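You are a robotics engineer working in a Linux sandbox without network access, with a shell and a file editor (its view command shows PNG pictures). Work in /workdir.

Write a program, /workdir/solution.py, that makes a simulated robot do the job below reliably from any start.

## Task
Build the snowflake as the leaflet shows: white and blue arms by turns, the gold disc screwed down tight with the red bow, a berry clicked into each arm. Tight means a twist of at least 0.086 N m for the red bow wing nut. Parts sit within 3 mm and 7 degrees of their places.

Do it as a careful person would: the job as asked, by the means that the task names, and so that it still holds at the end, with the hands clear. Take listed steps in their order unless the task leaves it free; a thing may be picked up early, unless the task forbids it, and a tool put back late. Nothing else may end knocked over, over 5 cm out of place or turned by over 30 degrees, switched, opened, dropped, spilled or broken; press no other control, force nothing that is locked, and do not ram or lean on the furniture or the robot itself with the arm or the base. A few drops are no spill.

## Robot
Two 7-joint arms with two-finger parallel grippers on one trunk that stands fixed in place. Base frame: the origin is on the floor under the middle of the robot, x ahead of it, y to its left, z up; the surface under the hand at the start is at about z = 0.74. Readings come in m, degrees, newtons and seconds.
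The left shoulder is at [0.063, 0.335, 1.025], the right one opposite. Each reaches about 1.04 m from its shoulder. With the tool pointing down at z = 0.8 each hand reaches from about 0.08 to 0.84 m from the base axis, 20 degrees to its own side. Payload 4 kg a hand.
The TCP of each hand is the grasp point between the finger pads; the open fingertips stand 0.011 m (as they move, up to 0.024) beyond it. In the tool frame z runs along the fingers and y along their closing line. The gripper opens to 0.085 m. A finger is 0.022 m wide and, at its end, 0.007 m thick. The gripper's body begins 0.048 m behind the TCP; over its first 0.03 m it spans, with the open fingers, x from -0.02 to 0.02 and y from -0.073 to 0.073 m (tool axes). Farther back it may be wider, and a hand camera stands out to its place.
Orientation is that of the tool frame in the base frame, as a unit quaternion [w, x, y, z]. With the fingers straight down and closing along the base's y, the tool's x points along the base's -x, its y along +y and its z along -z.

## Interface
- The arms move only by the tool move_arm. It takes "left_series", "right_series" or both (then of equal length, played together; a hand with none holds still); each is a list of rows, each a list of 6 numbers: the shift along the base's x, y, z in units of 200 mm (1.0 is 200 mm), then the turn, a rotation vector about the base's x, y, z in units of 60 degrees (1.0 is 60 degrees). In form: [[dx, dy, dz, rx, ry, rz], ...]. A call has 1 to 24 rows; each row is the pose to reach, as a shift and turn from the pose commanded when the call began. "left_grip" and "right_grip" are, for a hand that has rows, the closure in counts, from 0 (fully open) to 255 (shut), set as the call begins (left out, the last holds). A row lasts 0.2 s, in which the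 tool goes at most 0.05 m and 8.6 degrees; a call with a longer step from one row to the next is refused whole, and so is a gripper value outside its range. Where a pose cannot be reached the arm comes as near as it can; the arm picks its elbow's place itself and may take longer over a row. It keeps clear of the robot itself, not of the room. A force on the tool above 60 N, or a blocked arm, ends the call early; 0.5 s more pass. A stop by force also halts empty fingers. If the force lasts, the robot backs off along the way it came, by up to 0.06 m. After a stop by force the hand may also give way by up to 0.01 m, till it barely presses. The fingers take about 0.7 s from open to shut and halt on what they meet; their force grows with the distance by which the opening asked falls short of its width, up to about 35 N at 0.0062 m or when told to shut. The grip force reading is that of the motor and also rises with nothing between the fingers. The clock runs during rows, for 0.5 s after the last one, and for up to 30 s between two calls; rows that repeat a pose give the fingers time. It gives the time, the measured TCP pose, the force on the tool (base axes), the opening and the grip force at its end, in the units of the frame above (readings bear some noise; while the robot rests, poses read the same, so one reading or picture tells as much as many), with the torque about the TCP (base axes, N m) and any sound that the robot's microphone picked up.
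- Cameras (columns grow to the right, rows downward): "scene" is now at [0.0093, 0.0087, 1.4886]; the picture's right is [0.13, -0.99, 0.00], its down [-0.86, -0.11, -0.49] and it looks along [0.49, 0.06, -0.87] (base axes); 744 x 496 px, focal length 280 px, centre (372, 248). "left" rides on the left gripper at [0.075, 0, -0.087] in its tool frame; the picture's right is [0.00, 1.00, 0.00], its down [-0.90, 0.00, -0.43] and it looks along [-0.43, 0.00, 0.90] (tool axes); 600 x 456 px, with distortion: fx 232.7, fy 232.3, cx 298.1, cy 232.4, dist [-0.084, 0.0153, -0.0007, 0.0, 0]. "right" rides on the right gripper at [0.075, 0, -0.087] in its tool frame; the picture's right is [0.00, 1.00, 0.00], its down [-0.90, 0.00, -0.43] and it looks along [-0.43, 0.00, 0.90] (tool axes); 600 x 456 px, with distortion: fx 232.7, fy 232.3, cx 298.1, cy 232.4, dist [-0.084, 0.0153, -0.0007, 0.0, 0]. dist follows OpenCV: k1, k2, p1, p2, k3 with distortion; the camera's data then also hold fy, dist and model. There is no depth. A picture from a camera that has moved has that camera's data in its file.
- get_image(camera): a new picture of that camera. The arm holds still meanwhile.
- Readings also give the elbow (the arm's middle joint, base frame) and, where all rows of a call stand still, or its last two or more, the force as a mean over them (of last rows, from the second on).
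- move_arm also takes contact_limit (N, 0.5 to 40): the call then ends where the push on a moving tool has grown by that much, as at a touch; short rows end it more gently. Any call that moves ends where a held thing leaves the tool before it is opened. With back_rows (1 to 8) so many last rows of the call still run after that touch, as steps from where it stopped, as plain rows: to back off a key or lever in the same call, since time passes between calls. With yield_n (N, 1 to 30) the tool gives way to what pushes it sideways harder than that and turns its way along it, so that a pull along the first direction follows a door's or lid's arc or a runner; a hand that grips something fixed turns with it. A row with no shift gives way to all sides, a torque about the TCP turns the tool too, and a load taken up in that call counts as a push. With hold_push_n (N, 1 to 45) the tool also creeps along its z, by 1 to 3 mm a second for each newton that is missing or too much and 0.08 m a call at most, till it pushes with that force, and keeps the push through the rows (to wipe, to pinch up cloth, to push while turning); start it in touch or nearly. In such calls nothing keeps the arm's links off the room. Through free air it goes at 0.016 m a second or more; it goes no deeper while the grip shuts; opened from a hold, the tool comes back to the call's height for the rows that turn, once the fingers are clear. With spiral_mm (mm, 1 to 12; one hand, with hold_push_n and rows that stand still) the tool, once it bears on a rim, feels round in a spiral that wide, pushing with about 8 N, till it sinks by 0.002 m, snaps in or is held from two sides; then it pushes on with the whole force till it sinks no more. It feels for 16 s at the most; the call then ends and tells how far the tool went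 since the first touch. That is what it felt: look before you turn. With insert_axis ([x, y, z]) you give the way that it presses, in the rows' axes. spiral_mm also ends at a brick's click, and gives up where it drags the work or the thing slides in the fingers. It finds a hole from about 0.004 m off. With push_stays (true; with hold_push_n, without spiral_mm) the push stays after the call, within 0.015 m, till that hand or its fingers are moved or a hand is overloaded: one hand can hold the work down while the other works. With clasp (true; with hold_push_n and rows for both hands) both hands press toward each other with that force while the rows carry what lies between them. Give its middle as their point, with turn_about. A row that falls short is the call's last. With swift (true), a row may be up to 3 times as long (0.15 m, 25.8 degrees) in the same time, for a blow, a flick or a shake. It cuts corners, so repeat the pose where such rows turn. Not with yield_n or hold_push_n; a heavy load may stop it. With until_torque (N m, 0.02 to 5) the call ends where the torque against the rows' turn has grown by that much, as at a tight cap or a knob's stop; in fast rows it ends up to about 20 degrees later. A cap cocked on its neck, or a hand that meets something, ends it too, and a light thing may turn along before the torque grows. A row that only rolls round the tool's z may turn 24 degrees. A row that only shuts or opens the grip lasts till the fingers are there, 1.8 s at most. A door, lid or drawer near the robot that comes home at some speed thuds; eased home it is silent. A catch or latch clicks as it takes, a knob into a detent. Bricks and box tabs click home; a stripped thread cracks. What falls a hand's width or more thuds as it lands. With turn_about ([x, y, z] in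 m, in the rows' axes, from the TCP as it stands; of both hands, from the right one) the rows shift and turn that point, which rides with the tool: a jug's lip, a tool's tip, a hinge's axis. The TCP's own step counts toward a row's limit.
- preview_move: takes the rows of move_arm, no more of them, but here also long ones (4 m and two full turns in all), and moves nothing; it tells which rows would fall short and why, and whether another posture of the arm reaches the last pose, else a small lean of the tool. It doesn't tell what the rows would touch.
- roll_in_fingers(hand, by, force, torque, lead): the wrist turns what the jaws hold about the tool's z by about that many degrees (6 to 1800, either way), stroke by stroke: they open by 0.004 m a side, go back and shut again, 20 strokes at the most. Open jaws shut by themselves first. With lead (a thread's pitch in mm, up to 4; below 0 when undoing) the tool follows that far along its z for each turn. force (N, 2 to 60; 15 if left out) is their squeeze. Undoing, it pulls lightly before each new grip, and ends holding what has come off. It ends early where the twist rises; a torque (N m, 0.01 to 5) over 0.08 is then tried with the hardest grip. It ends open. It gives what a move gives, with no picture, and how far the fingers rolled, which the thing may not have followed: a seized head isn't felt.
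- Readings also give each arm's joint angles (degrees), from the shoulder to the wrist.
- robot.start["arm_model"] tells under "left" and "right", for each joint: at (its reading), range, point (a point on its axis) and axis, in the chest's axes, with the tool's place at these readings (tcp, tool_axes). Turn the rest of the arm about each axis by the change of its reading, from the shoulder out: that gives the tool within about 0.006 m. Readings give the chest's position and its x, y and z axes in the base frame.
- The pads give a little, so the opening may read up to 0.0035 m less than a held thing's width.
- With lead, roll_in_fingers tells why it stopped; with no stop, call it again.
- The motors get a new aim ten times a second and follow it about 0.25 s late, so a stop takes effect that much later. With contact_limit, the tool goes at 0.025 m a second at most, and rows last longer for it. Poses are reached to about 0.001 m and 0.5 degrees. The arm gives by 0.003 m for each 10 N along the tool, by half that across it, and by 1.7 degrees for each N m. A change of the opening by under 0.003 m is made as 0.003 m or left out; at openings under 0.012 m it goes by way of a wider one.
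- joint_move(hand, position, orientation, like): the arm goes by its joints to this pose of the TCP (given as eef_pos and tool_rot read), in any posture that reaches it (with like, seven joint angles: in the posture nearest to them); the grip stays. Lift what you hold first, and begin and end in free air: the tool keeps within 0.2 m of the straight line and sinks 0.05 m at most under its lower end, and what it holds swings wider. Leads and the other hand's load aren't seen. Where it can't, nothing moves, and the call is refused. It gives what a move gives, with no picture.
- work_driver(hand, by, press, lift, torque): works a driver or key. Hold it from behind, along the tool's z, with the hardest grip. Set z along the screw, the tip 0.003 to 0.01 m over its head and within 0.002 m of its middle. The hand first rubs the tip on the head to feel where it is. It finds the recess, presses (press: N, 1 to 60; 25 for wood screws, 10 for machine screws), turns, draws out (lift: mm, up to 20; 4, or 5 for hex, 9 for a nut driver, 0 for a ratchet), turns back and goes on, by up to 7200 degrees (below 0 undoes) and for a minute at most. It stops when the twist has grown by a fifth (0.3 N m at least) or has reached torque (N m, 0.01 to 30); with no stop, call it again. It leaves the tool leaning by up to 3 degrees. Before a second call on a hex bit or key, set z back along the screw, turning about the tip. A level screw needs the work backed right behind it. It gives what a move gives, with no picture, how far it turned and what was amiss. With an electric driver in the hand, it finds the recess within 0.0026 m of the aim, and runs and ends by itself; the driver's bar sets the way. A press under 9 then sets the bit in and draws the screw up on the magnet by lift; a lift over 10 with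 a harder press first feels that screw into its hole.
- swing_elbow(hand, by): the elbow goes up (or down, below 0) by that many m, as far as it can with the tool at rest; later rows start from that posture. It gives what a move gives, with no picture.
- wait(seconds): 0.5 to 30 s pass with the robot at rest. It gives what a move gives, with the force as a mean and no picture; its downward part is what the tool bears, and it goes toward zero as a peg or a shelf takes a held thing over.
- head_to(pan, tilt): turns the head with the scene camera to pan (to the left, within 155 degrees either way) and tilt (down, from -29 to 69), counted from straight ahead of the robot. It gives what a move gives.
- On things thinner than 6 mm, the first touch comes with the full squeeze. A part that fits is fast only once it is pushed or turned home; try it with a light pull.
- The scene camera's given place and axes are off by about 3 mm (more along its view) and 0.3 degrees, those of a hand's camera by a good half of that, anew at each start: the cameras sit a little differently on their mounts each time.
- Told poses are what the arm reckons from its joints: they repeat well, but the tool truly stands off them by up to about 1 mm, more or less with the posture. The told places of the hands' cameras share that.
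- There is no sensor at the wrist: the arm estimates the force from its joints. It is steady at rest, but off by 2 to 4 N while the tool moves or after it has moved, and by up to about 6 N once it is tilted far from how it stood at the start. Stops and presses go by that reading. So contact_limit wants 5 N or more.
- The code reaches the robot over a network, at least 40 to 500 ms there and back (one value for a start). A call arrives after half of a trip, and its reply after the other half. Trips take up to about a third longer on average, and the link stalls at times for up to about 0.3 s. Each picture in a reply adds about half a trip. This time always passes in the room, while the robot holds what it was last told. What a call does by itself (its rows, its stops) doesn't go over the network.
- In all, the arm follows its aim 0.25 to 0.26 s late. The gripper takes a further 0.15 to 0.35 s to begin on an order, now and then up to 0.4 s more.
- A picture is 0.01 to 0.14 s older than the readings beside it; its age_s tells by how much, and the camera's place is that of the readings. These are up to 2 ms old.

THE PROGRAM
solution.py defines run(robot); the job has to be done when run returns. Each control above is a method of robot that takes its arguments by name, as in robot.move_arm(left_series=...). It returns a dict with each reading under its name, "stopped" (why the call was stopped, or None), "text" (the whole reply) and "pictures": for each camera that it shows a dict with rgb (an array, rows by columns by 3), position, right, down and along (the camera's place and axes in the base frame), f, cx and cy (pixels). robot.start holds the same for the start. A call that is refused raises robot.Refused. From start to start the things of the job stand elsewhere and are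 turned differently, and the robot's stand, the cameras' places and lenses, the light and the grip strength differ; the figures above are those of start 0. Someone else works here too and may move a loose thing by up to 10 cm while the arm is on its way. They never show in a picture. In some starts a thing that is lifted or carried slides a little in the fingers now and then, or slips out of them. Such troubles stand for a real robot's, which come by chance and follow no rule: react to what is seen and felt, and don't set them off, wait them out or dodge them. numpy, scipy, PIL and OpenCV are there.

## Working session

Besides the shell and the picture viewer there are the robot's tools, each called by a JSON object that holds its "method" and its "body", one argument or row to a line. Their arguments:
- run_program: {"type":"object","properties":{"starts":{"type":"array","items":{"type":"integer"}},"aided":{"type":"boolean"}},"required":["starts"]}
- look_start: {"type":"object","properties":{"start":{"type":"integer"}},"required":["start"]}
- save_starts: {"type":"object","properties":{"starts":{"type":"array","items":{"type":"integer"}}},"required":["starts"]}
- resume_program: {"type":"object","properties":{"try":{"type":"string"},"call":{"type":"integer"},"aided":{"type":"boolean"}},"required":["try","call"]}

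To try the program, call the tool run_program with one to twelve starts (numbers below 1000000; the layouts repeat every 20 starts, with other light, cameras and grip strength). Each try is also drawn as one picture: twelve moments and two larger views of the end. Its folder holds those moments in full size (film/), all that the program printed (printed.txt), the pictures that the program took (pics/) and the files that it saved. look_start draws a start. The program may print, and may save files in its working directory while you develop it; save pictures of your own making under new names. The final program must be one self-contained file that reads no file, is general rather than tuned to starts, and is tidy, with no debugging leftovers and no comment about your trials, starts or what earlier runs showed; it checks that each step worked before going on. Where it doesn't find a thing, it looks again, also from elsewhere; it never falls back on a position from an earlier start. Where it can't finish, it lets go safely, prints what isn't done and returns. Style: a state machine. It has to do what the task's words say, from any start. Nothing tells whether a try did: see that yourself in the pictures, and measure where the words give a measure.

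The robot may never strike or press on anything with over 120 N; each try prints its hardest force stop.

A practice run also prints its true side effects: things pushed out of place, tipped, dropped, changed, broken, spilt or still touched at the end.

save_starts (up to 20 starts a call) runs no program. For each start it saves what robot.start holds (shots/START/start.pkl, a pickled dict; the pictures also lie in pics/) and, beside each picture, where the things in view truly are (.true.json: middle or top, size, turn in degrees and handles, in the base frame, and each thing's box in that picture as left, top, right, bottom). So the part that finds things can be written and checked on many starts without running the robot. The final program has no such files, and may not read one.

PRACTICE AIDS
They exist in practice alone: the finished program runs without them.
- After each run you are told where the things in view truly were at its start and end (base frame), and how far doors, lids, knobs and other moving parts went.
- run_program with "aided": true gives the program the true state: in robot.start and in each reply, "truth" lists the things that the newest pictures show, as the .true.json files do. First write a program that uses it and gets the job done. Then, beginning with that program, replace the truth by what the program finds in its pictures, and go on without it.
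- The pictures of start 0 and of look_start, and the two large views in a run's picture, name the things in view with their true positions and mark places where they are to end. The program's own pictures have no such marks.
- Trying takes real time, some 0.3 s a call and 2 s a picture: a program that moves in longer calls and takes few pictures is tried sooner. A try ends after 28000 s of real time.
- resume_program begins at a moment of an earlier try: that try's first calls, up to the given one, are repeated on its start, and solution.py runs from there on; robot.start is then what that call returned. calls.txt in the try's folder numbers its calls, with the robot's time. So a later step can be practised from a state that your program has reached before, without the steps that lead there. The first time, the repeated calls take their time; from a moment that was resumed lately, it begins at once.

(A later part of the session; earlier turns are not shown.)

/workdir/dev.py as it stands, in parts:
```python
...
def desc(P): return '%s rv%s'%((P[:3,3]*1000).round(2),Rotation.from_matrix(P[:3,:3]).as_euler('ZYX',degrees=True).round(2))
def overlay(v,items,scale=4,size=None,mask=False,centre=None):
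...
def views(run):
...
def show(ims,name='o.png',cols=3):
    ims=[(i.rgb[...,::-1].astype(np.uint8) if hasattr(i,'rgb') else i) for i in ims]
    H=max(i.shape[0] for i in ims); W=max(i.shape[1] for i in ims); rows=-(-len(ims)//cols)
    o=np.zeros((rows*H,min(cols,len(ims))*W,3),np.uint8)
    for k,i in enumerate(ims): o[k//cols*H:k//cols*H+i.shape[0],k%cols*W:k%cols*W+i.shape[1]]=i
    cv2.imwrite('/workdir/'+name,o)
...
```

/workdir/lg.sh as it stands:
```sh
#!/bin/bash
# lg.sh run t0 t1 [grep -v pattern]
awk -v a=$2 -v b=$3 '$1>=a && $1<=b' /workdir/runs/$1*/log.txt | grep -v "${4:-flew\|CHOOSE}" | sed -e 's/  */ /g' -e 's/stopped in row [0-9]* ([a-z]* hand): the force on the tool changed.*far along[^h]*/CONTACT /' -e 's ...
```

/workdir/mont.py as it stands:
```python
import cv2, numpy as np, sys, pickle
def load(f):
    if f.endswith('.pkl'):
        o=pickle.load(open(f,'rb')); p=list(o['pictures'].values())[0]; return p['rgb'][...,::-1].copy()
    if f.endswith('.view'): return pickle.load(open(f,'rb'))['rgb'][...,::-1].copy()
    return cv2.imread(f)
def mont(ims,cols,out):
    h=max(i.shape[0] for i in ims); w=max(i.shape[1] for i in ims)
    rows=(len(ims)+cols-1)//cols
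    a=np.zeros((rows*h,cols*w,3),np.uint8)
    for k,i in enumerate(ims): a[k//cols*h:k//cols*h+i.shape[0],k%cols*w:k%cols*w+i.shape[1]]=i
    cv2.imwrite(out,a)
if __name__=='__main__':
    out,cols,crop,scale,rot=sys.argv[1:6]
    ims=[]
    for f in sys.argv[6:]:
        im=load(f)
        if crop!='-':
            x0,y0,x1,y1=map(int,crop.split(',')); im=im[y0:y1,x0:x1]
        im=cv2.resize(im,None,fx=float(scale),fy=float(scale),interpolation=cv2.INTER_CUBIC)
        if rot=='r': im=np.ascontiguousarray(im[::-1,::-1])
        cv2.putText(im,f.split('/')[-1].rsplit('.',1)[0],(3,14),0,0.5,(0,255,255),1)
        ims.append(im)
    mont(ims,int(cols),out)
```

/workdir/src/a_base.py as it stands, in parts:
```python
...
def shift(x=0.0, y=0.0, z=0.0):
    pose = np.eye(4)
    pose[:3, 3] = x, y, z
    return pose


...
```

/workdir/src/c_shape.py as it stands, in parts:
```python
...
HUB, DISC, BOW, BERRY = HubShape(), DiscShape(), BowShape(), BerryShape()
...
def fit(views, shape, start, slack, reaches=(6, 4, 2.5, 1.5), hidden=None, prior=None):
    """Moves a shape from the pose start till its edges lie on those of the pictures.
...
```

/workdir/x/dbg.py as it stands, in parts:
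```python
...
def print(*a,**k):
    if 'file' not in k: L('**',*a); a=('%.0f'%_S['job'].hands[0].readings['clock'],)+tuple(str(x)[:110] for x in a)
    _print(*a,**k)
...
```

View /workdir/o.png

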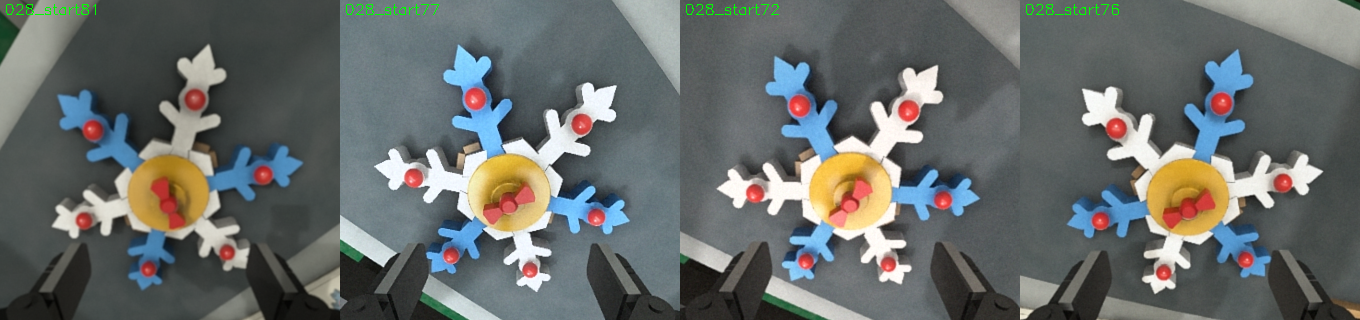

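```bash
cd /workdir && ./lg.sh 028_start76 570 645; echo; ./lg.sh 028_start85 545 610
```

```text
 570.1 grip 39.0 -> 42.0 16.4
 575.5 grip 53.0 -> 52.4 0.1
 575.5 look 90 call 425 right [376.2 -100.7 807.3] ypr[9.7 -0.2 -180. ] gap 0.0524
 575.5 seat ('bow', 0) [379.4 -100.9 781. ] ypr[0. 0. 0.] m 0.75 seen 0.54
 575.5 sight ('bow', 0) [-0.3 0.4 -0.1] ypr[137.2 0.9 0.9] m 0.83 seen 1.00
 577.4 plan berry [478.8 104.7 770.5] ypr[0. -0. 0.] d0.24 right cost 0.7 g0.0 key ('berry', 0) tool [478.8 104.7 790. ] ypr[-0. 0. 180.] place [458.1 -100.4 774.5] ypr[0. 0. 0.]
 577.4 APPROACH call 426 cpu 54
 581.3 look 91 call 429 right [477.3 104.4 838.9] ypr[0.5 -0. 179.7] gap 0.0236
 581.3 saw ber[613, 211, 747]t74 ber[577, 144, 748]t72 ber[478, 164, 770]t0 ber[478, 105, 770]t0 missing []
 585.8 look 92 call 432 right [477.6 105.2 839.4] ypr[-54.9 -0.1 179.9] gap 0.0236
 585.8 revised berry [478. 104.7 770.3] ypr[-0. -0. -0.] t0 m 0.83 [0.83 0. ]
 585.8 plan berry [478. 104.7 770.3] ypr[-0. -0. -0.] d0.17 right cost 0.2 g0.0 key ('berry', 0) tool [478. 104.7 789.8] ypr[-60. 0. 180.] place [458.1 -100.4 774.5] ypr[0. 0. 0.]
 585.8 PICK call 432 cpu 55
 590.3 sink 28.7 of 28.0 [-0.1 -1.8 -0.8] None 
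 590.3 look 93 call 436 right [476.7 104.9 788.8] ypr[-59.8 -0.1 180. ] gap 0.0236
 590.3 ** pick: the berry is not between the fingers
 590.3 RECOVER call 436 cpu 55
 591.4 grip 24.0 -> 23.6 0.0
 592.9 look 94 call 439 right [477.3 104.2 835.3] ypr[-59.8 -0. -180. ] gap 0.0236
 592.9 saw ber[577, 144, 748]t72 ber[419, 74, 757]t73 ber[478, 104, 770]t0 ber[614, 212, 747]t75 missing []
 592.9 plan berry [477.9 164.2 770.5] ypr[0. -0. -0.] d0.18 right cost 0.2 g0.0 key ('berry', 0) tool [477.9 164.2 790. ] ypr[-60. 0. 180.] place [458.1 -100.4 774.5] ypr[0. 0. 0.]
 592.9 APPROACH call 439 cpu 57
 596.3 look 95 call 442 right [476.9 164.8 840.5] ypr[-59.8 -0.2 179.9] gap 0.0236
 596.3 saw ber[577, 145, 748]t72 ber[478, 105, 770]t0 ber[419, 74, 757]t72 ber[614, 212, 747]t74 ber[430, 140, 757]t90 ber[478, 165, 770]t0 missing []
 600.8 look 96 call 445 right [477.8 164.6 840.4] ypr[-4.9 -0.1 179.6] gap 0.0236
 600.8 revised berry [477.8 164.9 770.4] ypr[0. -0. -0.] t0 m 0.97 [0.97 0. ]
 600.8 plan berry [477.8 164.9 770.4] ypr[0. -0. -0.] d0.17 right cost 0.2 g0.0 key ('berry', 0) tool [477.8 164.9 789.9] ypr[-0. 0. 180.] place [458.1 -100.4 774.5] ypr[0. 0. 0.]
 600.8 PICK call 445 cpu 58
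 605.4 sink 27.6 of 28.0 [0.8 -0.9 -0.7] None 
 605.4 look 97 call 449 right [477.1 164.7 790.5] ypr[-0.2 -0.1 179.7] gap 0.0236
 605.4 ** pick: the berry is not between the fingers
 605.4 RECOVER call 449 cpu 58
 606.5 grip 24.0 -> 23.6 0.0
 607.8 look 98 call 452 right [477.2 164.1 835.6] ypr[-0.1 -0.2 179.7] gap 0.0236
 607.8 saw ber[613, 211, 748]t73 ber[577, 144, 748]t72 ber[478, 165, 770]t0 ber[478, 105, 770]t0 ber[419, 74, 757]t72 missing []
 607.8 plan berry [478. 164.9 770.5] ypr[-0. -0. 0.] d0.17 right cost 0.4 g0.0 key ('berry', 0) tool [478. 164.9 790. ] ypr[60. 0. 180.] place [458.1 -100.4 774.5] ypr[0. 0. 0.]
 607.8 APPROACH call 452 cpu 59
 612.6 look 99 call 455 right [478.1 164.9 840.2] ypr[60.3 0.1 179.9] gap 0.0236
 612.6 saw ber[613, 211, 748]t73 ber[577, 144, 748]t72 ber[478, 165, 770]t0 ber[419, 74, 757]t73 missing []
 617.0 look 100 call 458 right [477.5 164.7 840.2] ypr[5.2 0. -179.9] gap 0.0236
 617.0 revised berry [477.8 165.1 770.3] ypr[-0. -0. 0.] t0 m 0.92 [0.92 0. ]
 617.0 plan berry [477.8 165.1 770.3] ypr[-0. -0. 0.] d0.17 right cost 0.4 g0.0 key ('berry', 0) tool [477.8 165.1 789.8] ypr[60. 0. 180.] place [458.1 -100.4 774.5] ypr[0. 0. 0.]
 617.0 PICK call 458 cpu 61
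 622.9 sink 28.4 of 28.0 [1.4 -1.2 -0.6] None 
 622.9 look 101 call 462 right [477.5 165. 789.5] ypr[60.1 0.2 179.8] gap 0.0236
 622.9 ** pick: the berry is not between the fingers
 622.9 RECOVER call 462 cpu 61
 624.0 grip 24.0 -> 23.6 0.0
 625.5 look 102 call 465 right [477.6 164.9 835.6] ypr[60.1 0.1 179.8] gap 0.0236
 625.5 saw ber[613, 211, 748]t90 ber[577, 145, 748]t72 ber[478, 165, 770]t0 ber[419, 74, 757]t73 missing []
 625.5 plan berry [478.1 105.5 770.5] ypr[-0. -0. 0.] d0.18 right cost 0.3 g0.0 key ('berry', 0) tool [478.1 105.5 790. ] ypr[60. 0. 180.] place [458.1 -100.4 774.5] ypr[0. 0. 0.]
 625.5 APPROACH call 465 cpu 62
 628.6 look 103 call 468 right [477.6 104.9 840.6] ypr[60.1 0.1 -179.8] gap 0.0236
 628.6 saw ber[577, 144, 748]t72 ber[478, 165, 770]t0 ber[430, 140, 757]t90 ber[478, 105, 770]t0 missing []
 633.0 look 104 call 471 right [477.5 105.6 840.9] ypr[5.2 -0.1 -179.8] gap 0.0236
 633.0 revised berry [477.8 105. 770.3] ypr[-0. -0. 0.] t0 m 1.00 [1. 0.]
 633.0 plan berry [477.8 105. 770.3] ypr[-0. -0. 0.] d0.17 right cost 0.4 g0.0 key ('berry', 0) tool [477.8 105. 789.8] ypr[60. 0. 180.] place [458.1 -100.4 774.5] ypr[0. 0. 0.]
 633.0 PICK call 471 cpu 63
 639.0 sink 28.6 of 28.0 [0.6 -0.5 -0.2] None 
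 639.0 look 105 call 475 right [477. 104.6 789.8] ypr[60. 0.1 179.9] gap 0.0236
 640.5 grip 12.0 -> 15.6 17.5
 640.5 look 106 call 477 right [477.1 104.7 790. ] ypr[59.9 0.1 179.9] gap 0.0156
 640.5 held [1.6 -0.1 20.1] ypr[60.8 -2.1 178.8] m 0.62 [0.83 0.14]
 642.5 look 107 call 479 right [476.9 104.7 840.1] ypr[60. 0.1 179.9] gap 0.0156
 642.5 held [1.3 0. 19.9] ypr[60.7 -1.8 179.1] m 0.86 [0.79 1. ]
 642.5 PLACE call 479 cpu 63

 545.4 plan berry [477.7 256.1 770.5] ypr[0. 0. 0.] d0.15 left cost 1.1 g0.0 key ('berry', 0) tool [477.7 256.1 790. ] ypr[-60. 0. 180.] place [459.7 51.1 774.5] ypr[0. 0. 0.]
 545.4 APPROACH call 435 cpu 49
 554.4 look 92 call 440 left [479.1 256.7 840.3] ypr[-60. 0.4 180. ] gap 0.024
 554.4 saw ber[521, 248, 757]t90 ber[479, 226, 770]t0 ber[479, 256, 770]t0 ber[563, 335, 747]t75 ber[514, 306, 757]t91 missing []
 559.0 look 93 call 443 left [477.7 255.9 840. ] ypr[-114.9 0.5 -179.9] gap 0.024
 559.0 revised berry [478.3 256.3 770.1] ypr[-0. -0. -0.] t0 m 0.99 [0.99 0. ]
 559.0 plan berry [478.3 256.3 770.1] ypr[-0. -0. -0.] d0.17 left cost 0.2 g0.0 key ('berry', 0) tool [478.3 256.3 789.6] ypr[-120. 0. -180.] place [459.7 51.1 774.5] ypr[0. 0. 0.]
 559.0 PICK call 443 cpu 51
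 563.9 sink 27.9 of 28.0 [1.9 -1. -1. ] None 
 563.9 look 94 call 448 left [478.9 255.6 789.6] ypr[-120.3 0.4 179.9] gap 0.024
 563.9 ** pick: the berry is not between the fingers
 563.9 RECOVER call 448 cpu 51
 564.7 grip 24.0 -> 24.0 0.1
 566.1 look 95 call 451 left [479.2 255.7 834.4] ypr[-120.3 0.4 180. ] gap 0.024
 566.1 saw ber[478, 226, 770]t0 ber[478, 256, 770]t0 ber[521, 248, 757]t89 ber[514, 305, 757]t90 ber[357, 428, 748]t89 missing []
 566.1 plan berry [478. 226. 770.4] ypr[-0. 0. -0.] d0.16 left cost 0.2 g0.0 key ('berry', 0) tool [478. 226. 789.9] ypr[-120. 0. -180.] place [459.7 51.1 774.5] ypr[0. 0. 0.]
 566.1 APPROACH call 451 cpu 51
 568.6 look 96 call 454 left [479.6 225.9 839.7] ypr[-119.7 -0. -179.8] gap 0.024
 568.6 saw ber[478, 226, 770]t0 ber[514, 305, 757]t91 ber[357, 428, 748]t89 ber[563, 334, 747]t75 missing []
 572.2 look 97 call 457 left [480.8 226.9 840. ] ypr[-65.1 -0.1 180. ] gap 0.024
 572.2 revised berry [478.4 225.9 770.1] ypr[-0. -0. -0.] t0 m 0.96 [0.96 0. ]
 572.2 plan berry [478.4 225.9 770.1] ypr[-0. -0. -0.] d0.17 left cost 0.2 g0.0 key ('berry', 0) tool [478.4 225.9 789.6] ypr[-60. 0. 180.] place [459.7 51.1 774.5] ypr[0. 0. 0.]
 572.2 PICK call 457 cpu 52
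 576.4 sink 28.7 of 28.0 [-0.1 -0.2 -0.5] None 
 576.4 look 98 call 461 left [480.3 226.5 789.4] ypr[-60.2 -0.2 -179.9] gap 0.024
 577.8 grip 12.0 -> 16.1 20.5
 577.8 look 99 call 463 left [480.6 226.7 789.8] ypr[-59.6 -0.2 -179.9] gap 0.0161
 577.8 held [-0.7 0.7 19. ] ypr[-59.1 -0.3 -177.4] m 0.62 [0.81 0.19]
 579.5 look 100 call 465 left [480.5 227.1 839.7] ypr[-59.6 -0.2 -179.9] gap 0.0161
 579.5 held [-0.4 0.8 19.2] ypr[-60.8 -2.5 -179.1] m 0.94 [0.98 0.86]
 579.5 PLACE call 465 cpu 53
 582.1 look 101 call 468 left [462.2 52.6 817.7] ypr[-60.7 -2.1 -178.3] gap 0.0161
 582.1 held [-0.4 0.8 19.2] ypr[-60.8 -2.5 -179.1] m 0.76 [0.71 0.87]
 582.1 seat ('berry', 0) [458.7 49.8 774.9] ypr[0. 0. 0.] m 0.90 seen 0.56
 583.1 look 102 call 470 left [459. 50.7 808.5] ypr[-60.8 -2.1 -178.2] gap 0.0161
 583.1 held [-0.4 0.8 19.2] ypr[-60.8 -2.5 -179.1] m 0.87 [0.92 0.77]
 583.1 seat ('berry', 0) [458.7 49.8 774.8] ypr[0. 0. 0.] m 0.95 seen 0.45
 585.9 sink 7.1 of 10.0 [1.7 0.1 5.6] None 
 589.0 push 8.9 22 N True [456.4 48.7 793.5] ypr[-60.9 -1.7 -178.3] peak [6, 9, 5, 0]
 590.1 grip 24.0 -> 23.6 0.0
 591.5 look 103 call 479 left [458.6 48.7 844.5] ypr[-60.8 -1.6 -178.2] gap 0.0236
 591.5 seat ('berry', 0) [458. 49.3 775.1] ypr[0. 0. 0.] m 0.84 seen 0.77
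 591.5 sight ('berry', 0) [-0.2 0.3 -0.1] ypr[0. -0. -0.] m 1.00 seen 1.00
 591.5 plan berry [478. 255.7 770.4] ypr[-0. 0. -0.] d0.16 left cost 0.9 g0.0 key ('berry', 1) tool [478. 255.7 789.9] ypr[-120. 0. -180.] place [418.9 121.7 774.5] ypr[0. 0. 0.]
 591.5 APPROACH call 479 cpu 53
 594.9 look 104 call 482 left [478.1 255.7 840.5] ypr[-119.8 0.4 -179.7] gap 0.0236
 594.9 saw ber[478, 256, 770]t0 ber[522, 248, 757]t90 ber[514, 305, 757]t90 ber[357, 428, 748]t89 missing []
 598.6 look 105 call 485 left [479.6 255.4 840. ] ypr[-64.9 0.3 -179.9] gap 0.0236
 598.6 revised berry [478.4 255.9 770.2] ypr[0. 0. -0.] t0 m 1.00 [1. 0.]
 598.6 plan berry [478.4 255.9 770.2] ypr[0. 0. -0.] d0.17 left cost 0.4 g0.0 key ('berry', 1) tool [478.4 255.9 789.7] ypr[-120. 0. -180.] place [418.9 121.7 774.5] ypr[0. 0. 0.]
 598.6 PICK call 485 cpu 54
 604.2 sink 27.6 of 28.0 [-0.4 -0.6 0.6] None heard: snap
 604.2 look 106 call 489 left [478.8 255.3 789.8] ypr[-119.9 0.5 -179.8] gap 0.0236
 604.2 ** pick: the berry is not between the fingers
 604.2 RECOVER call 489 cpu 54
 605.0 grip 24.0 -> 23.6 0.1
 606.6 look 107 call 492 left [478.3 255.4 835.5] ypr[-119.9 0.4 -179.8] gap 0.0236
 606.6 saw ber[478, 256, 770]t0 ber[521, 248, 757]t89 ber[514, 306, 757]t90 ber[357, 428, 748]t89 missing []
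 606.6 plan berry [478.1 255.9 770.4] ypr[-0. 0. -0.] d0.17 left cost 1.0 g0.0 key ('berry', 1) tool [478.1 255.9 789.9] ypr[-140. 0. -180.] place [418.9 121.7 774.5] ypr[0. 0. 0.]
 606.6 APPROACH call 492 cpu 55
 609.4 look 108 call 495 left [479.2 255.9 839.8] ypr[-139.8 0.2 179.9] gap 0.0236
 609.4 saw ber[478, 256, 770]t0 ber[357, 428, 748]t89 ber[563, 335, 747]t74 missing []
```

```bash
cd /workdir && cat dev.py && cat x/t20.py && cat x/dbg.py
```

```text
import glob, pickle, json, time
exec(''.join(open(f).read() for f in sorted(glob.glob('/workdir/src/[a-y]_*.py'))))
from mont import mont
np.set_printoptions(precision=4, suppress=True, linewidth=170)
NOM=np.eye(4); NOM[:3,:3]=Rotation.from_matrix(np.array([[0,1,0],[-0.9026,0,-0.4305],[-0.4305,0,0.9026]]).T).as_matrix(); NOM[:3,3]=[0.075,0,-0.087]
def pview(p,gap=0.085,hand=True): return View(p,NOM if hand else None,gap)
def pk(f,gap=0.085):
    o=pickle.load(open(f,'rb')); return pview(list(o['pictures'].values())[0],gap)
def png(f,gap=0.085):
    p=json.load(open(f[:-4]+'.json')); p['rgb']=cv2.imread(f)[...,::-1]; return pview(p,gap,'scene' not in f)
def desc(P): return '%s rv%s'%((P[:3,3]*1000).round(2),Rotation.from_matrix(P[:3,:3]).as_euler('ZYX',degrees=True).round(2))
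def overlay(v,items,scale=4,size=None,mask=False,centre=None):
    pts=[]
    for shape,pose in items:
        for e in shape.edges(apply(inverse(pose),v.eye)): pts.append(v.project(apply(pose,e.points)))
    allp=np.vstack(pts) if pts else np.array([centre]); c=(allp.min(0)+allp.max(0))/2 if centre is None else np.array(centre)
    size=size or int((allp.max(0)-allp.min(0)).max()+20)
    x0,y0=np.round(c-size/2).astype(int)
    M=np.array([[scale,0,-x0*scale],[0,scale,-y0*scale]],float)
    rgb=v.rgb.copy()
    if mask: rgb[v.fingers>0,0]+=70
    im=cv2.warpAffine(rgb.clip(0,255).astype(np.uint8)[...,::-1],M,(int(size*scale),int(size*scale)),flags=cv2.INTER_CUBIC)
    for p in (allp if pts else []): cv2.circle(im,tuple(np.round((p-[x0,y0])*scale*16).astype(int)),12,(0,255,0),-1,cv2.LINE_AA,4)
    return im
def vw(f):
    v=View.__new__(View); v.__dict__=pickle.load(open(f,'rb')); v.rgb=v.rgb.astype(np.float32); return v
NOMASK=np.zeros((456,600),np.uint8)
def run_dir(n): return [d for d in sorted(glob.glob(f'/workdir/runs/0[12][09]_start{n}')) if glob.glob(d+'/right_c2.view')][-1]
def truth(n):
    out=[]
    for f in glob.glob(f'/workdir/shots/{n%20}/pics/*.true.json'):
        t=json.load(open(f))
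        for x in t['things']:
            if not any(o['name']==x['name'] and np.allclose(o['centre'],x['centre']) for o in out): out.append(x)
    return out
def calibrated(n):
    d=run_dir(n); hub=[x for x in truth(n) if 'hub' in x['name']][0]['centre']; out={}
    for h in ('left','right'):
        vs=[vw(f'{d}/{h}_c{i}.view') for i in range(3)]
        fs=[best_fit([v],HUB,[flat(hub[0]+a,hub[1]+b,.766) for a in (-.003,.003) for b in (-.003,.003)],(4,4,3,.5,.5,3)) for v in vs]
        A=np.vstack([np.c_[np.eye(3)[:,:2],v.tool[:3,:3]] for v in vs]); y=np.concatenate([f.pose[:3,3]-[0,0,.766] for f in fs])
        s=np.linalg.lstsq(A,y,rcond=None)[0]
        for k in ('s0','s1','c0','c1','c2'):
            v=vw(f'{d}/{h}_{k}.view'); v.eye=v.eye-v.tool[:3,:3]@s[2:]; v.pose[:3,3]=v.eye; out[h[0]+k]=v
    return out,hub
KIND={'white snowflake arm':'white','blue snowflake arm':'blue','gold cover disc':'disc','red berry peg':'berry','red bow wing nut':'bow'}
def middle(t):
    return apply(t.pose,{'white':[.0021,0,-.009],'blue':[.0021,0,-.009],'disc':[0,0,.007],'bow':[0,0,.007],'berry':[0,0,-.0057]}[t.kind])
def compare(things,tr,tol=.003):
    out=[]; left=list(things)
    for x in tr:
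        k=KIND.get(x['name'])
        if not k: continue
        c=[t for t in left if t.kind==k and apart(middle(t),x['centre'])<.025]
        if not c: out.append(f"MISS {k} {x['centre']}"); continue
        t=min(c,key=lambda t:apart(middle(t),x['centre'])); left.remove(t)
        e=middle(t)-x['centre']; dt=tilt_of(t.pose)-x['tilt']
        if np.linalg.norm(e)>tol or abs(dt)>8: out.append(f"{k} {x['centre']} err {(e*1000).round(1)} tilt {tilt_of(t.pose):.0f}/{x['tilt']}")
    return out+[f'EXTRA {t.kind} {t.position}' for t in left]
def true_bench(n):
    tr=truth(n); hub=[x for x in tr if 'hub' in x['name']][0]['centre']
    B=Bench(flat(*hub[:2],.749),flat(*hub[:2],.766),flat(hub[0]+.29,hub[1],.74))
    for x in tr:
        k=KIND.get(x['name'])
        if not k: continue
        c=np.array(x['centre'])
        if k in SLOTS: P=flat(*c,x['yaw']+90)@shift(-.0021,0,.009)
        elif k=='disc': P=flat(*c)@shift(z=-.007)
        elif k=='bow': P=flat(*c,x['yaw'])@turn('x',90 if x['tilt']>60 else 0)@shift(z=-.007)
        elif x['tilt']<10: P=shift(*c)@shift(z=.0057)
        else: P=lying(c,BAZ(x['yaw']),90-x['tilt'])@shift(z=.0057)
        B.loose.append(Thing(k,P,.2))
    return B
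BAZ=lambda y:y
def views(run):
    d=glob.glob(f'/workdir/runs/{run}*')[0]; ds=pickle.load(open(d+'/views.pkl','rb'))
    fs=[f for f in sorted(glob.glob(d+'/pics/*.png'),key=lambda f:int(f.split('/')[-1].split('_')[0])) if 'scene' not in f and '/000_' not in f]
    assert len(fs)==len(ds),(len(fs),len(ds))
    class Lazy:
        def __len__(s): return len(ds)
        def __getitem__(s,i):
            v=View.__new__(View); v.__dict__=dict(ds[i]); v.rgb=cv2.imread(fs[i])[...,::-1].astype(np.float32); v.channels={}; v.file=fs[i]
            v.fingers=v.cover([apply(v.tool,p) for p in finger_pieces(v.gap)]); return v
    return Lazy()
def show(ims,name='o.png',cols=3):
    ims=[(i.rgb[...,::-1].astype(np.uint8) if hasattr(i,'rgb') else i) for i in ims]
    H=max(i.shape[0] for i in ims); W=max(i.shape[1] for i in ims); rows=-(-len(ims)//cols)
    o=np.zeros((rows*H,min(cols,len(ims))*W,3),np.uint8)
    for k,i in enumerate(ims): o[k//cols*H:k//cols*H+i.shape[0],k%cols*W:k%cols*W+i.shape[1]]=i
    cv2.imwrite('/workdir/'+name,o)
def bench_of(run):
    d=glob.glob(f'/workdir/runs/{run}*')[0]
    try: board,l=pickle.load(open(d+'/bench.pkl','rb')); l=None if l is None else board@l
    except FileNotFoundError:
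        v=png(sorted(glob.glob(d+'/pics/*scene.png'))[1]); board,_=find_board(v); l=find_leaflet(v,board)
    return Bench(board,board@shift(z=HUB_TOP),l)
def seen(B,v): B.loose=[]; return ' '.join(f"{t.kind[:3]}{(t.position*1e3).round().astype(int).tolist()}t{tilt_of(t.pose):.0f}" for t in B.observe(v))
from dev import *
V=views('025_start65')
ims=[]
for i,c in ((149,[.358,.427,.747]),(150,None),(151,None),(152,[.432,.214,.76]),(153,[.432,.214,.76]),(156,[.432,.214,.76]),(158,[.432,.214,.76]),(159,[.432,.214,.76]),(166,[.432,.214,.76]),(167,[.432,.214,.76])):
    v=V[i]; c=v.project(np.array(c) if c else apply(v.tool,[0,0,.02]))
    ims.append(overlay(v,[],scale=4,size=100,centre=c))
show(ims,cols=5)


# ---- development wrapper
import pickle, time, traceback, sys, warnings; warnings.simplefilter('ignore')
np.set_printoptions(precision=3, suppress=True, linewidth=200)
_log=open('log.txt','w'); _S={'job':None,'n':0,'views':[]}
def desc(P): return '%s ypr%s'%((P[:3,3]*1000).round(1),Rotation.from_matrix(P[:3,:3]).as_euler('ZYX',degrees=True).round(1))
def L(*a):
    j=_S['job']; print('%6.1f'%(j.hands[0].readings['clock'] if j else 0),*a,file=_log,flush=True)
def wrap_(cls,name,after=None,before=None):
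    f=getattr(cls,name) if cls else globals()[name]
    def g(*a,**k):
        if before: before(*a,**k)
        r=f(*a,**k)
        if after: after(r,*a,**k)
        return r
    if cls: setattr(cls,name,g)
    else: globals()[name]=g
def pdesc(p): return 'none' if not p.thing else f"{p.thing.kind} {desc(p.thing.pose)} d{p.thing.distance:.2f} {p.hand.name} cost {p.cost:.1f} g{p.grasp.cost:.1f} key {p.key} tool {desc(p.grasp.tool)} place {desc(p.place)}"
def _look(v,h):
    _S['views'].append(dict({k:x for k,x in v.__dict__.items() if k not in('rgb','channels','fingers')},name=h.name,gap=h.gap,call=_S['n']))
    L('  look',len(_S['views'])-1,'call',_S['n'],h.name,desc(v.tool),'gap',h.gap)
wrap_(Hand,'look',_look)
def _state(n):
    def b(j): _S['job']=j; L(n.upper(),'call',_S['n'],'cpu %.0f'%time.process_time())
    return b
for st in State:
    if st.name!='DONE': wrap_(Job,st.name.lower(),before=_state(st.name))
wrap_(None,'next_move',lambda r,*a:L('  plan',pdesc(r)))
wrap_(None,'held_thing',lambda r,h,v,*a,**k:L('   held',desc(inverse(v.tool)@r.pose),'m %.2f'%_S['fit'].match,np.round(_S['fit'].matches,2)))
def _fit(r,*a,**k): _S['fit']=r
wrap_(None,'fit',_fit); wrap_(None,'best_fit',_fit)
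wrap_(Skills,'seat',lambda r,s,v,key,*a:L('   seat',key,desc(r),'m %.2f seen %.2f'%(_S['fit'].match,_S['fit'].seen)))
wrap_(Hand,'sink',lambda r,h,d,f,*a:L('   sink %.1f of %.1f'%(r*1e3,d*1e3),h.reading('force'),h.readings['stopped'],h.heard))
wrap_(Hand,'push',lambda r,h,d,f:L('   push %.1f %d N'%(d*1e3,f),r,desc(h.pose),'peak',_S.get('peak')),lambda h,*a:_S.update(peak=[]))
wrap_(Bench,'revise',lambda r,b,t,v:L('   revised',t.kind,desc(t.pose),'t%.0f'%tilt_of(t.pose),'m %.2f'%_S['again'].match,np.round(_S['again'].matches,2)))
wrap_(Finder,'again',lambda r,*a:_S.update(again=r))
wrap_(Hand,'follow',lambda r,h,*a,**k:_S.get('peak',[]).append(round(float(h.reading('force')[2]))))
wrap_(Hand,'can_follow',lambda r,h,p:r or L('   cannot follow',h.name,np.degrees(h.joints).round(),desc(p[-1]),_S['last']['text'][:150]))
wrap_(Skills,'sight',lambda r,s,v,kind,key:L('   sight',key,None if r[0] is None else desc(inverse(r[1])@r[0]),'m %.2f seen %.2f'%(_S['fit'].match,_S['fit'].seen)))
wrap_(Bench,'adopt',lambda r,b,t:r and L('   ADOPT',t.kind,desc(t.pose)))
wrap_(None,'standing_berry',_fit)
wrap_(Hand,'grip',lambda r,h,g:L('   grip %.1f -> %.1f'%(g*1e3,r*1e3),h.reading('grip_force')))
wrap_(Hand,'repose',lambda r,h,p:L('   repose',h.name,np.degrees(h.joints).round()))
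wrap_(Pilot,'fly',lambda r,p,h,g,*a,**k:L('   flew',h.name,desc(h.pose),np.degrees(h.joints).round()))
wrap_(Bench,'observe',lambda r,b,*a:L('   saw',' '.join(f"{t.kind[:3]}{(t.position*1e3).round().astype(int).tolist()}t{tilt_of(t.pose):.0f}" for t in r),'missing',b.missing()))
class Counting:
    def __init__(s,r): s.r=r; s.start=r.start; s.Refused=r.Refused
    def __getattr__(s,n):
        def f(**k):
            _S['n']+=1
            _S['last']=r=getattr(s.r,n)(**k)
            if n=='swing_elbow': L('   swing')
            return r
        return f
_print=print
def print(*a,**k):
    if 'file' not in k: L('**',*a); a=('%.0f'%_S['job'].hands[0].readings['clock'],)+tuple(str(x)[:110] for x in a)
    _print(*a,**k)
def run(robot):
    try: Job(Counting(robot)).run()
    except Exception: L(traceback.format_exc()); _print(traceback.format_exc()[-900:])
    b=_S['job'].bench; _print('cpu %.0f'%time.process_time()); pickle.dump((b.board,b.leaflet),open('bench.pkl','wb'))
    pickle.dump(_S['views'],open('views.pkl','wb'))
```

```bash
cd /workdir && cat > x/t22.py <<'E'
from dev import *
ims=[]
for run,items in (('028_start76',[(93,[478,104.7,770.3]),(97,[477.8,164.9,770.4]),(101,[477.8,165.1,770.3]),(105,[477.8,105,770.3])]),('028_start85',[(94,[478.3,256.3,770.1]),(98,[478.4,225.9,770.1]),(106,[478.4,255.9,770.2])])):
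    V=views(run)
    for i,c in items:
        v=V[i]; P=shift(*np.array(c)/1000)
        s=fit([v],BERRY,P,(2,2,.3,1,1,4))
        print(run,i,desc(s.pose),s.match,s.seen,s.matches)
        ims.append(overlay(v,[(BERRY,s.pose)],scale=4,size=100,mask=True))
show(ims,cols=4)
E
./py x/t22.py; cat src/c_shape.py
```

```text
028_start76 93 [478.47 104.25 770.26] rv[-0. -0. -0.] 0.35135135135135137 1.0 [np.float64(0.5416666666666666), np.float64(0.0)]
028_start76 97 [478.21 164.87 770.39] rv[-0.  0.  0.] 0.3561643835616438 1.0 [np.float64(0.5416666666666666), np.float64(0.0)]
028_start76 101 [477.78 165.74 770.25] rv[-0. -0.  0.] 0.3783783783783784 1.0 [np.float64(0.5833333333333334), np.float64(0.0)]
028_start76 105 [477.63 105.53 770.23] rv[-0. -0.  0.] 0.44594594594594594 1.0 [np.float64(0.6875), np.float64(0.0)]
028_start85 94 [477.51 256.07 770.08] rv[ 0.  0. -0.] 0.2602739726027397 1.0 [np.float64(0.3958333333333333), np.float64(0.0)]
028_start85 98 [479.08 225.96 770.05] rv[-0. -0. -0.] 0.4583333333333333 1.0 [np.float64(0.6875), np.float64(0.0)]
028_start85 106 [477.99 256.59 770.19] rv[ 0.  0. -0.] 0.3013698630136986 1.0 [np.float64(0.4583333333333333), np.float64(0.0)]
# ---------------------------------------------------------------- the parts' shapes

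# Colour mixes that are high on a part and fall across its edge.
WHITE = (0.34, 0.33, 0.33)
BLUE = (-0.7, 0.0, 1.0)
GOLD = (0.6, 0.4, -1.0)
RED = (1.0, -1.25, 0.25)
PINK = (0.4, -1.4, 1.0)
WOOD = (0.2, 0.8, -0.9)
DARK = (-0.34, -0.33, -0.33)
ANY = None          # a step in any colour, either way


@dataclass
class Edges:
    """Points on a part's edges, with the way along the edge and the way out of the part."""
    points: np.ndarray
    along: np.ndarray
    outward: np.ndarray
    mix: tuple

    def where(self, keep):
        return Edges(self.points[keep], self.along[keep], self.outward[keep], self.mix)


def outline_edges(outline, z, mix, step=1.2 * MM):
    """The edges of a level face whose outline runs counter-clockwise."""
    points, along = [], []
    for a, b in zip(outline, np.roll(outline, -1, 0)):
        length = np.linalg.norm(b - a)
        count = int((length - 1.2 * MM) / step) + 1
        for s in length / 2 + (np.arange(count) - (count - 1) / 2) * step:
            points.append([*(a + (b - a) * s / length), z])
            along.append([*(b - a) / length, 0.0])
    return Edges(np.array(points), np.array(along), np.cross(along, UP), mix)


def circle_edges(radius, z, mix, count, hole=False, x=0.0):
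    radial = ring(1.0, 0.0, count)
    return Edges(radial * radius + [x, 0, z], np.cross(UP, radial), -radial if hole else radial, mix)


def outline_seen_from(eye, pieces, mix, step=0.9 * MM):
    """The edges along which a union of convex pieces stands out, as seen from eye."""
    way = unit(np.vstack(pieces).mean(0) - eye)
    right = unit(np.cross(way, np.eye(3)[np.argmin(abs(way))]))
    axes = np.array([right, np.cross(way, right)]).T

    def picture(points):
        return ((points - eye) @ axes / ((points - eye) @ way)[:, None] * 1000).astype(np.float32)

    corners = [piece[cv2.convexHull(picture(piece), returnPoints=False)[:, 0]] for piece in pieces]
    points, along, outward = [], [], []
    for k, hull in enumerate(corners):
        sides = np.roll(hull, -1, 0) - hull
        counts = np.maximum(np.round(np.linalg.norm(sides, axis=1) / step), 1).astype(int)
        side = np.repeat(np.arange(len(hull)), counts)
        share = np.concatenate([(np.arange(n) + 0.5) / n for n in counts])
        mine = hull[side] + sides[side] * share[:, None]
        normal = unit(np.cross(sides[side], mine - eye))
        normal *= np.sign(np.sum(normal * (mine - hull.mean(0)), 1))[:, None]
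        keep = np.ones(len(mine), bool)
        probe = picture(mine + normal * 0.8 * MM)
        for other in corners[:k] + corners[k + 1:]:
            a = picture(other)
            e, d = np.roll(a, -1, 0) - a, probe[:, None] - a
            cross = e[:, 0] * d[..., 1] - e[:, 1] * d[..., 0]
            keep &= ~((cross >= 0).all(1) | (cross <= 0).all(1))
        points.append(mine[keep])
        along.append(unit(sides[side])[keep])
        outward.append(normal[keep])
    return Edges(np.vstack(points), np.vstack(along), np.vstack(outward), mix)


def mirrored(half):
    """A whole outline in metres from its left half in mm, listed from tail to tip."""
    half = np.array(half, float)
    return np.vstack([half * [1, -1], half[half[:, 1] > 0][::-1]]) * MM


class Shape:
    """A part's edges to find it by and its convex pieces, in its own frame."""
    fixed_edges = ()
    pieces = ()

    def edges(self, eye):
        return self.fixed_edges


class ArmShape(Shape):
    """x runs to the tip; the origin lies on the top face between the long branches' ends."""
    OUTLINE = mirrored([
        (-44.2, 10.55), (-26.9, 6.0), (-26.9, 8), (-12.1, 8), (-3.5, 22.9), (0, 24.35), (3.3, 22.95),
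        (4.85, 18.9), (-1.45, 8), (2.8, 8.1), (6.15, 10.4), (10.7, 11.15), (15, 10.2), (17.9, 8.05),
        (22.6, 8.05), (27.8, 17.05), (31.2, 18.35), (34.45, 16.95), (36, 13.1), (33.1, 8), (35.8, 8.3),
        (48.4, 0)])

    def __init__(self, mix, squash=1.0):
        self.mix = mix
        outline = self.OUTLINE * [1, squash]
        hole = circle_edges(2.9 * MM, 0, mix, 16, hole=True, x=ARM_HOLE)
        hole.points[:, 1] *= squash
        self.fixed_edges = [outline_edges(outline, 0, mix), hole]
        count = len(outline)
        spans = [[0, 1], [2, 3, 14, 20, 21], [9, 10, 11, 12, 13]]
        groups = [span + [count - 1 - i for i in span] for span in spans]
        for branch in ([3, 4, 5, 6, 7, 8], [14, 15, 16, 17, 18, 19]):
            groups += [branch, [count - 1 - i for i in branch]]
        self.pieces = [prism(outline[group], -ARM_THICK + (4 * MM if k == 0 else 0), 0)
                       for k, group in enumerate(groups)]


class HubShape(Shape):
    """The origin lies on the top face at the stud; x runs through a slot."""

    def __init__(self):
        sector = np.array([(42, -6.55, 0), (24.4, -11.25, 0), (24.4, 11.25, 0), (42, 6.55, 0),
                           (42, 24.25, 0)]) * MM
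        self.outline = np.vstack([apply(turn("z", 60 * k), sector) for k in range(6)])[:, :2]
        self.fixed_edges = [outline_edges(self.outline, 0, WHITE)]
        self.pieces = [prism(self.outline[4::5], -HUB_TOP, 0),
                       np.vstack([ring(3 * MM, 0, 8), ring(3 * MM, STUD_TOP - HUB_TOP, 8)])]

    def rim(self):
        """The hub with only its outer edges, which stay in sight when its slots are filled."""
        edges = self.fixed_edges[0]
        radial = np.sum(edges.points * edges.outward, 1)
        shape = Shape()
        shape.fixed_edges = [edges.where((radial > 41 * MM) & (np.linalg.norm(edges.points, axis=1) > 43.2 * MM))]
        shape.pieces = self.pieces
        return shape


class DiscShape(Shape):
    """The origin lies in the middle of the underside."""

    def __init__(self):
        self.pieces = [np.vstack([ring(DISC_RADIUS, 0, 72), ring(DISC_RADIUS, 3 * MM, 72)]),
                       np.vstack([ring(BOSS_WIDTH / 2, 3 * MM), ring(BOSS_WIDTH / 2, DISC_HEIGHT)])]
        self.hole = circle_edges(3.2 * MM, DISC_HEIGHT, GOLD, 24, hole=True)

    def edges(self, eye):
        return [outline_seen_from(eye, self.pieces, GOLD, 3 * MM), self.hole]


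class BowShape(Shape):
    """The origin lies at the mouth of the thread, z along the thread and x along the wings."""

    def __init__(self):
        wing = np.array([(6, -2.7), (19.1, -7.3), (20.7, -5.2), (20.7, 5.2), (19.1, 7.3), (6, 2.7)]) * MM
        knot = np.vstack([ring(7.2 * MM, 0), ring(7.2 * MM, 11 * MM), ring(5.3 * MM, BOW_HEIGHT)])
        self.pieces = [knot] + [prism(wing * sign, 0, 12.5 * MM) for sign in (1, -1)]

    def edges(self, eye):
        return [outline_seen_from(eye, self.pieces, RED)]


class BerryShape(Shape):
    """The origin lies in the middle of the ball, and the stem runs along -z."""

    def __init__(self):
        lifts = np.radians(np.arange(-75, 90, 30))
        ball = np.vstack([ring(BALL_RADIUS * np.cos(a), BALL_RADIUS * np.sin(a), 12) for a in lifts])
        self.stem = np.vstack([ring(STEM_RADIUS, -BERRY_SEAT, 16), ring(STEM_RADIUS, 1.4 * MM - STEM_TIP, 16),
                               ring(STEM_RADIUS - 1.1 * MM, -STEM_TIP, 16)])
        self.pieces = [ball, self.stem]
        sides = np.repeat([[0, 1.0, 0], [0, -1.0, 0]], 5, 0)
        depths = np.tile(np.linspace(10.5 * MM, STEM_TIP - 1.5 * MM, 5), 2)
        self.flanks = Edges(sides * STEM_RADIUS - np.outer(depths, UP), np.tile(UP, (10, 1)), sides, WOOD)

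    def edges(self, eye):
        way, distance = unit(eye), np.linalg.norm(eye)
        radial = apply(turn_onto(UP, way + 1e-6), ring(1.0, 0.0, 48))
        lean = BALL_RADIUS / distance
        outward = radial * np.sqrt(1 - lean ** 2) + way * lean
        ball = Edges(outward * BALL_RADIUS, np.cross(way, radial), outward, RED)
        stem = outline_seen_from(eye, [self.stem], WOOD, 0.6 * MM)
        sight = unit(stem.points - eye)
        off_ball = np.linalg.norm(np.cross(sight, eye), axis=1) > BALL_RADIUS + 0.8 * MM
        return [ball.where(outward[:, 2] > -0.55), stem.where(off_ball & (stem.points[:, 2] < -9.5 * MM))]


class BoardShape(Shape):
    """The work board with its berry rack; the origin lies on the top face under the hub."""

    def __init__(self):
        self.fixed_edges = [outline_edges(rectangle(*BOARD_BOX), 0, DARK, 12 * MM)]
        self.pieces = [box(*BOARD_BOX, -BOARD_THICK, 0), box(*RACK_BOX, 0, RACK_TOP)]


class LeafletShape(Shape):
    """A card that leans back on a stand; the origin lies in the middle of its foot, x to its back."""

    def __init__(self):
        depth, width, height = LEAFLET_SIZE
        foot, run = shift(-depth / 2, 0, 5 * MM), [LEAFLET_LEAN, height - 5 * MM]
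        corners = rectangle(0, np.hypot(*run), -width / 2, width / 2)
        face, lean = outline_edges(corners, 0, WHITE, 20 * MM), turn("y", -heading(run))
        self.fixed_edges = [Edges(apply(foot @ lean, face.points), apply(lean, face.along),
                                  apply(lean, face.outward), WHITE)]
        self.pieces = [box(LEAFLET_LEAN * k / 16 - depth / 2, depth / 2, -width / 2, width / 2,
                           height * k / 16, height * (k + 1) / 16) for k in range(16)]


class AnyColour(Shape):
    """A shape whose colour is not to be relied on, as in the hand's shadow or in a glare."""

    def __init__(self, shape):
        self.shape = shape

    def edges(self, eye):
        return [replace(edges, mix=ANY) for edges in self.shape.edges(eye)]


ARMS = {"white": ArmShape(WHITE), "blue": ArmShape(BLUE)}
HUB, DISC, BOW, BERRY = HubShape(), DiscShape(), BowShape(), BerryShape()
BOARD, LEAFLET = BoardShape(), LeafletShape()
SHAPES = {**ARMS, "disc": DISC, "bow": BOW, "berry": BERRY}
CLOUDS = {kind: surface(shape.pieces, 4 * MM) for kind, shape in SHAPES.items()}


# ---------------------------------------------------------------- fitting a shape to pictures

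@dataclass
class Fit:
    pose: np.ndarray
    match: float        # the share of the edge points in sight that have an edge right at them
    seen: float         # the share of the edge points that are in sight
    matches: list       # match for each group of edges

    def good(self, match=0.6, seen=0.3):
        return self.match >= match and self.seen >= seen


def search_edges(view, edges, pose, reach, hidden):
    """Looks across each projected edge point for the three strongest steps in colour.

    Returns how the points move across their edges with the pose, and the steps' offsets in pixels.
    """
    points = apply(pose, edges.points)
    pixels = view.project(points)
    shown = view.shows(pixels, hidden) if len(points) else np.zeros(0, bool)
    points, pixels = points[shown], pixels[shown]
    slope = np.stack([view.project(points + step) - pixels for step in np.eye(3) * 1e-5], -1) / 1e-5
    along = unit(np.einsum("nij,nj->ni", slope, edges.along[shown] @ pose[:3, :3].T))
    outward = np.einsum("nij,nj->ni", slope, edges.outward[shown] @ pose[:3, :3].T)
    across = along[:, ::-1] * [1, -1]
    across *= np.sign(np.sum(across * outward, 1))[:, None]
    steps = np.arange(-reach - 1.25, reach + 1.3, 0.25)
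    lines = pixels[:, None] + steps[:, None] * across[:, None]
    mixes = [edges.mix] if edges.mix else [(0.6, 0, 0), (0, 0.6, 0), (0, 0, 0.6)]
    profiles = np.array([sum(sample(view.channel(mix), lines + k * along[:, None]) for k in (-0.7, 0, 0.7)) / 3
                         for mix in mixes])
    falls, steps = profiles[..., :-8] - profiles[..., 8:], steps[4:-4]
    fall = falls[0] if edges.mix else np.linalg.norm(falls, axis=0)
    before, here, after = fall[:, :-2], fall[:, 1:-1], fall[:, 2:]
    peak = (here >= before) & (here > after) & (here > 7) & (here > 0.3 * fall.max(1, keepdims=True, initial=0))
    exact = steps[1:-1] + 0.125 * (before - after) / np.minimum(before - 2 * here + after, -1e-6)
    best = np.argsort(-here * peak, axis=1)[:, :3]
    offsets = np.take_along_axis(np.where(peak, exact, 1e3), best, 1)
    pull = np.einsum("ni,nij->nj", across, slope)
    jacobian = np.c_[pull * MM, np.cross(points - pose[:3, 3], pull) * np.pi / 180, np.ones(len(points))]
    return jacobian, offsets


def fit(views, shape, start, slack, reaches=(6, 4, 2.5, 1.5), hidden=None, prior=None):
    """Moves a shape from the pose start till its edges lie on those of the pictures.

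    slack tells how far the pose may lie from prior (start, if there is none): in mm along the
    base axes and in degrees about them. hidden holds a mask for each view, else the fingers hide.
    """
    pose, bloom = start.copy(), 0.0
    prior = start if prior is None else prior
    stiffness = 1 / np.r_[slack, 0.15] ** 2
    hidden = hidden or [None] * len(views)
    for reach in reaches:
        found, total = [], 0
        for view, mask in zip(views, hidden):
            for edges in shape.edges(apply(inverse(pose), view.eye)):
                found.append(search_edges(view, edges, pose, reach, mask))
                total += len(edges.points)
        jacobian, offsets = (np.vstack(part) for part in zip(*found))
        if len(offsets) < 8:
            return Fit(pose, 0.0, 0.0, [0.0] * len(found))
        gone = np.r_[(pose - prior)[:3, 3] / MM, turn_between(prior, pose), 0.0]
        step = np.r_[np.zeros(6), bloom]
        for width in np.geomspace(reach * 0.6, max(reach * 0.2, 0.35), 6):
            misses = offsets - (jacobian @ step)[:, None]
            miss = misses[np.arange(len(misses)), abs(misses).argmin(1)]
            weight = (abs(miss) < 100) / (1 + (miss / width) ** 2) ** 2 / max(width, 0.6) ** 2
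            normal = jacobian.T @ (jacobian * weight[:, None]) + np.diag(stiffness)
            step += np.linalg.solve(normal, jacobian.T @ (weight * miss) - stiffness * (gone + step))
        pose = placed(spin(step[3:6]) @ pose, pose[:3, 3] + step[:3] * MM)
        bloom = step[6]
    hit = abs(offsets - (jacobian @ step)[:, None]).min(1) < 0.7
    count = len(found) // len(views)
    group = np.repeat(np.arange(len(found)) % count, [len(part[1]) for part in found])
    matches = np.bincount(group, hit, count) / np.maximum(np.bincount(group, minlength=count), 1)
    return Fit(pose, float(hit.mean()), len(hit) / total, list(matches))


def best_fit(views, shape, starts, slack, **options):
    fits = [fit(views, shape, start, slack, **options) for start in starts]
    return max(fits, key=lambda f: f.match * np.sqrt(f.seen))
```

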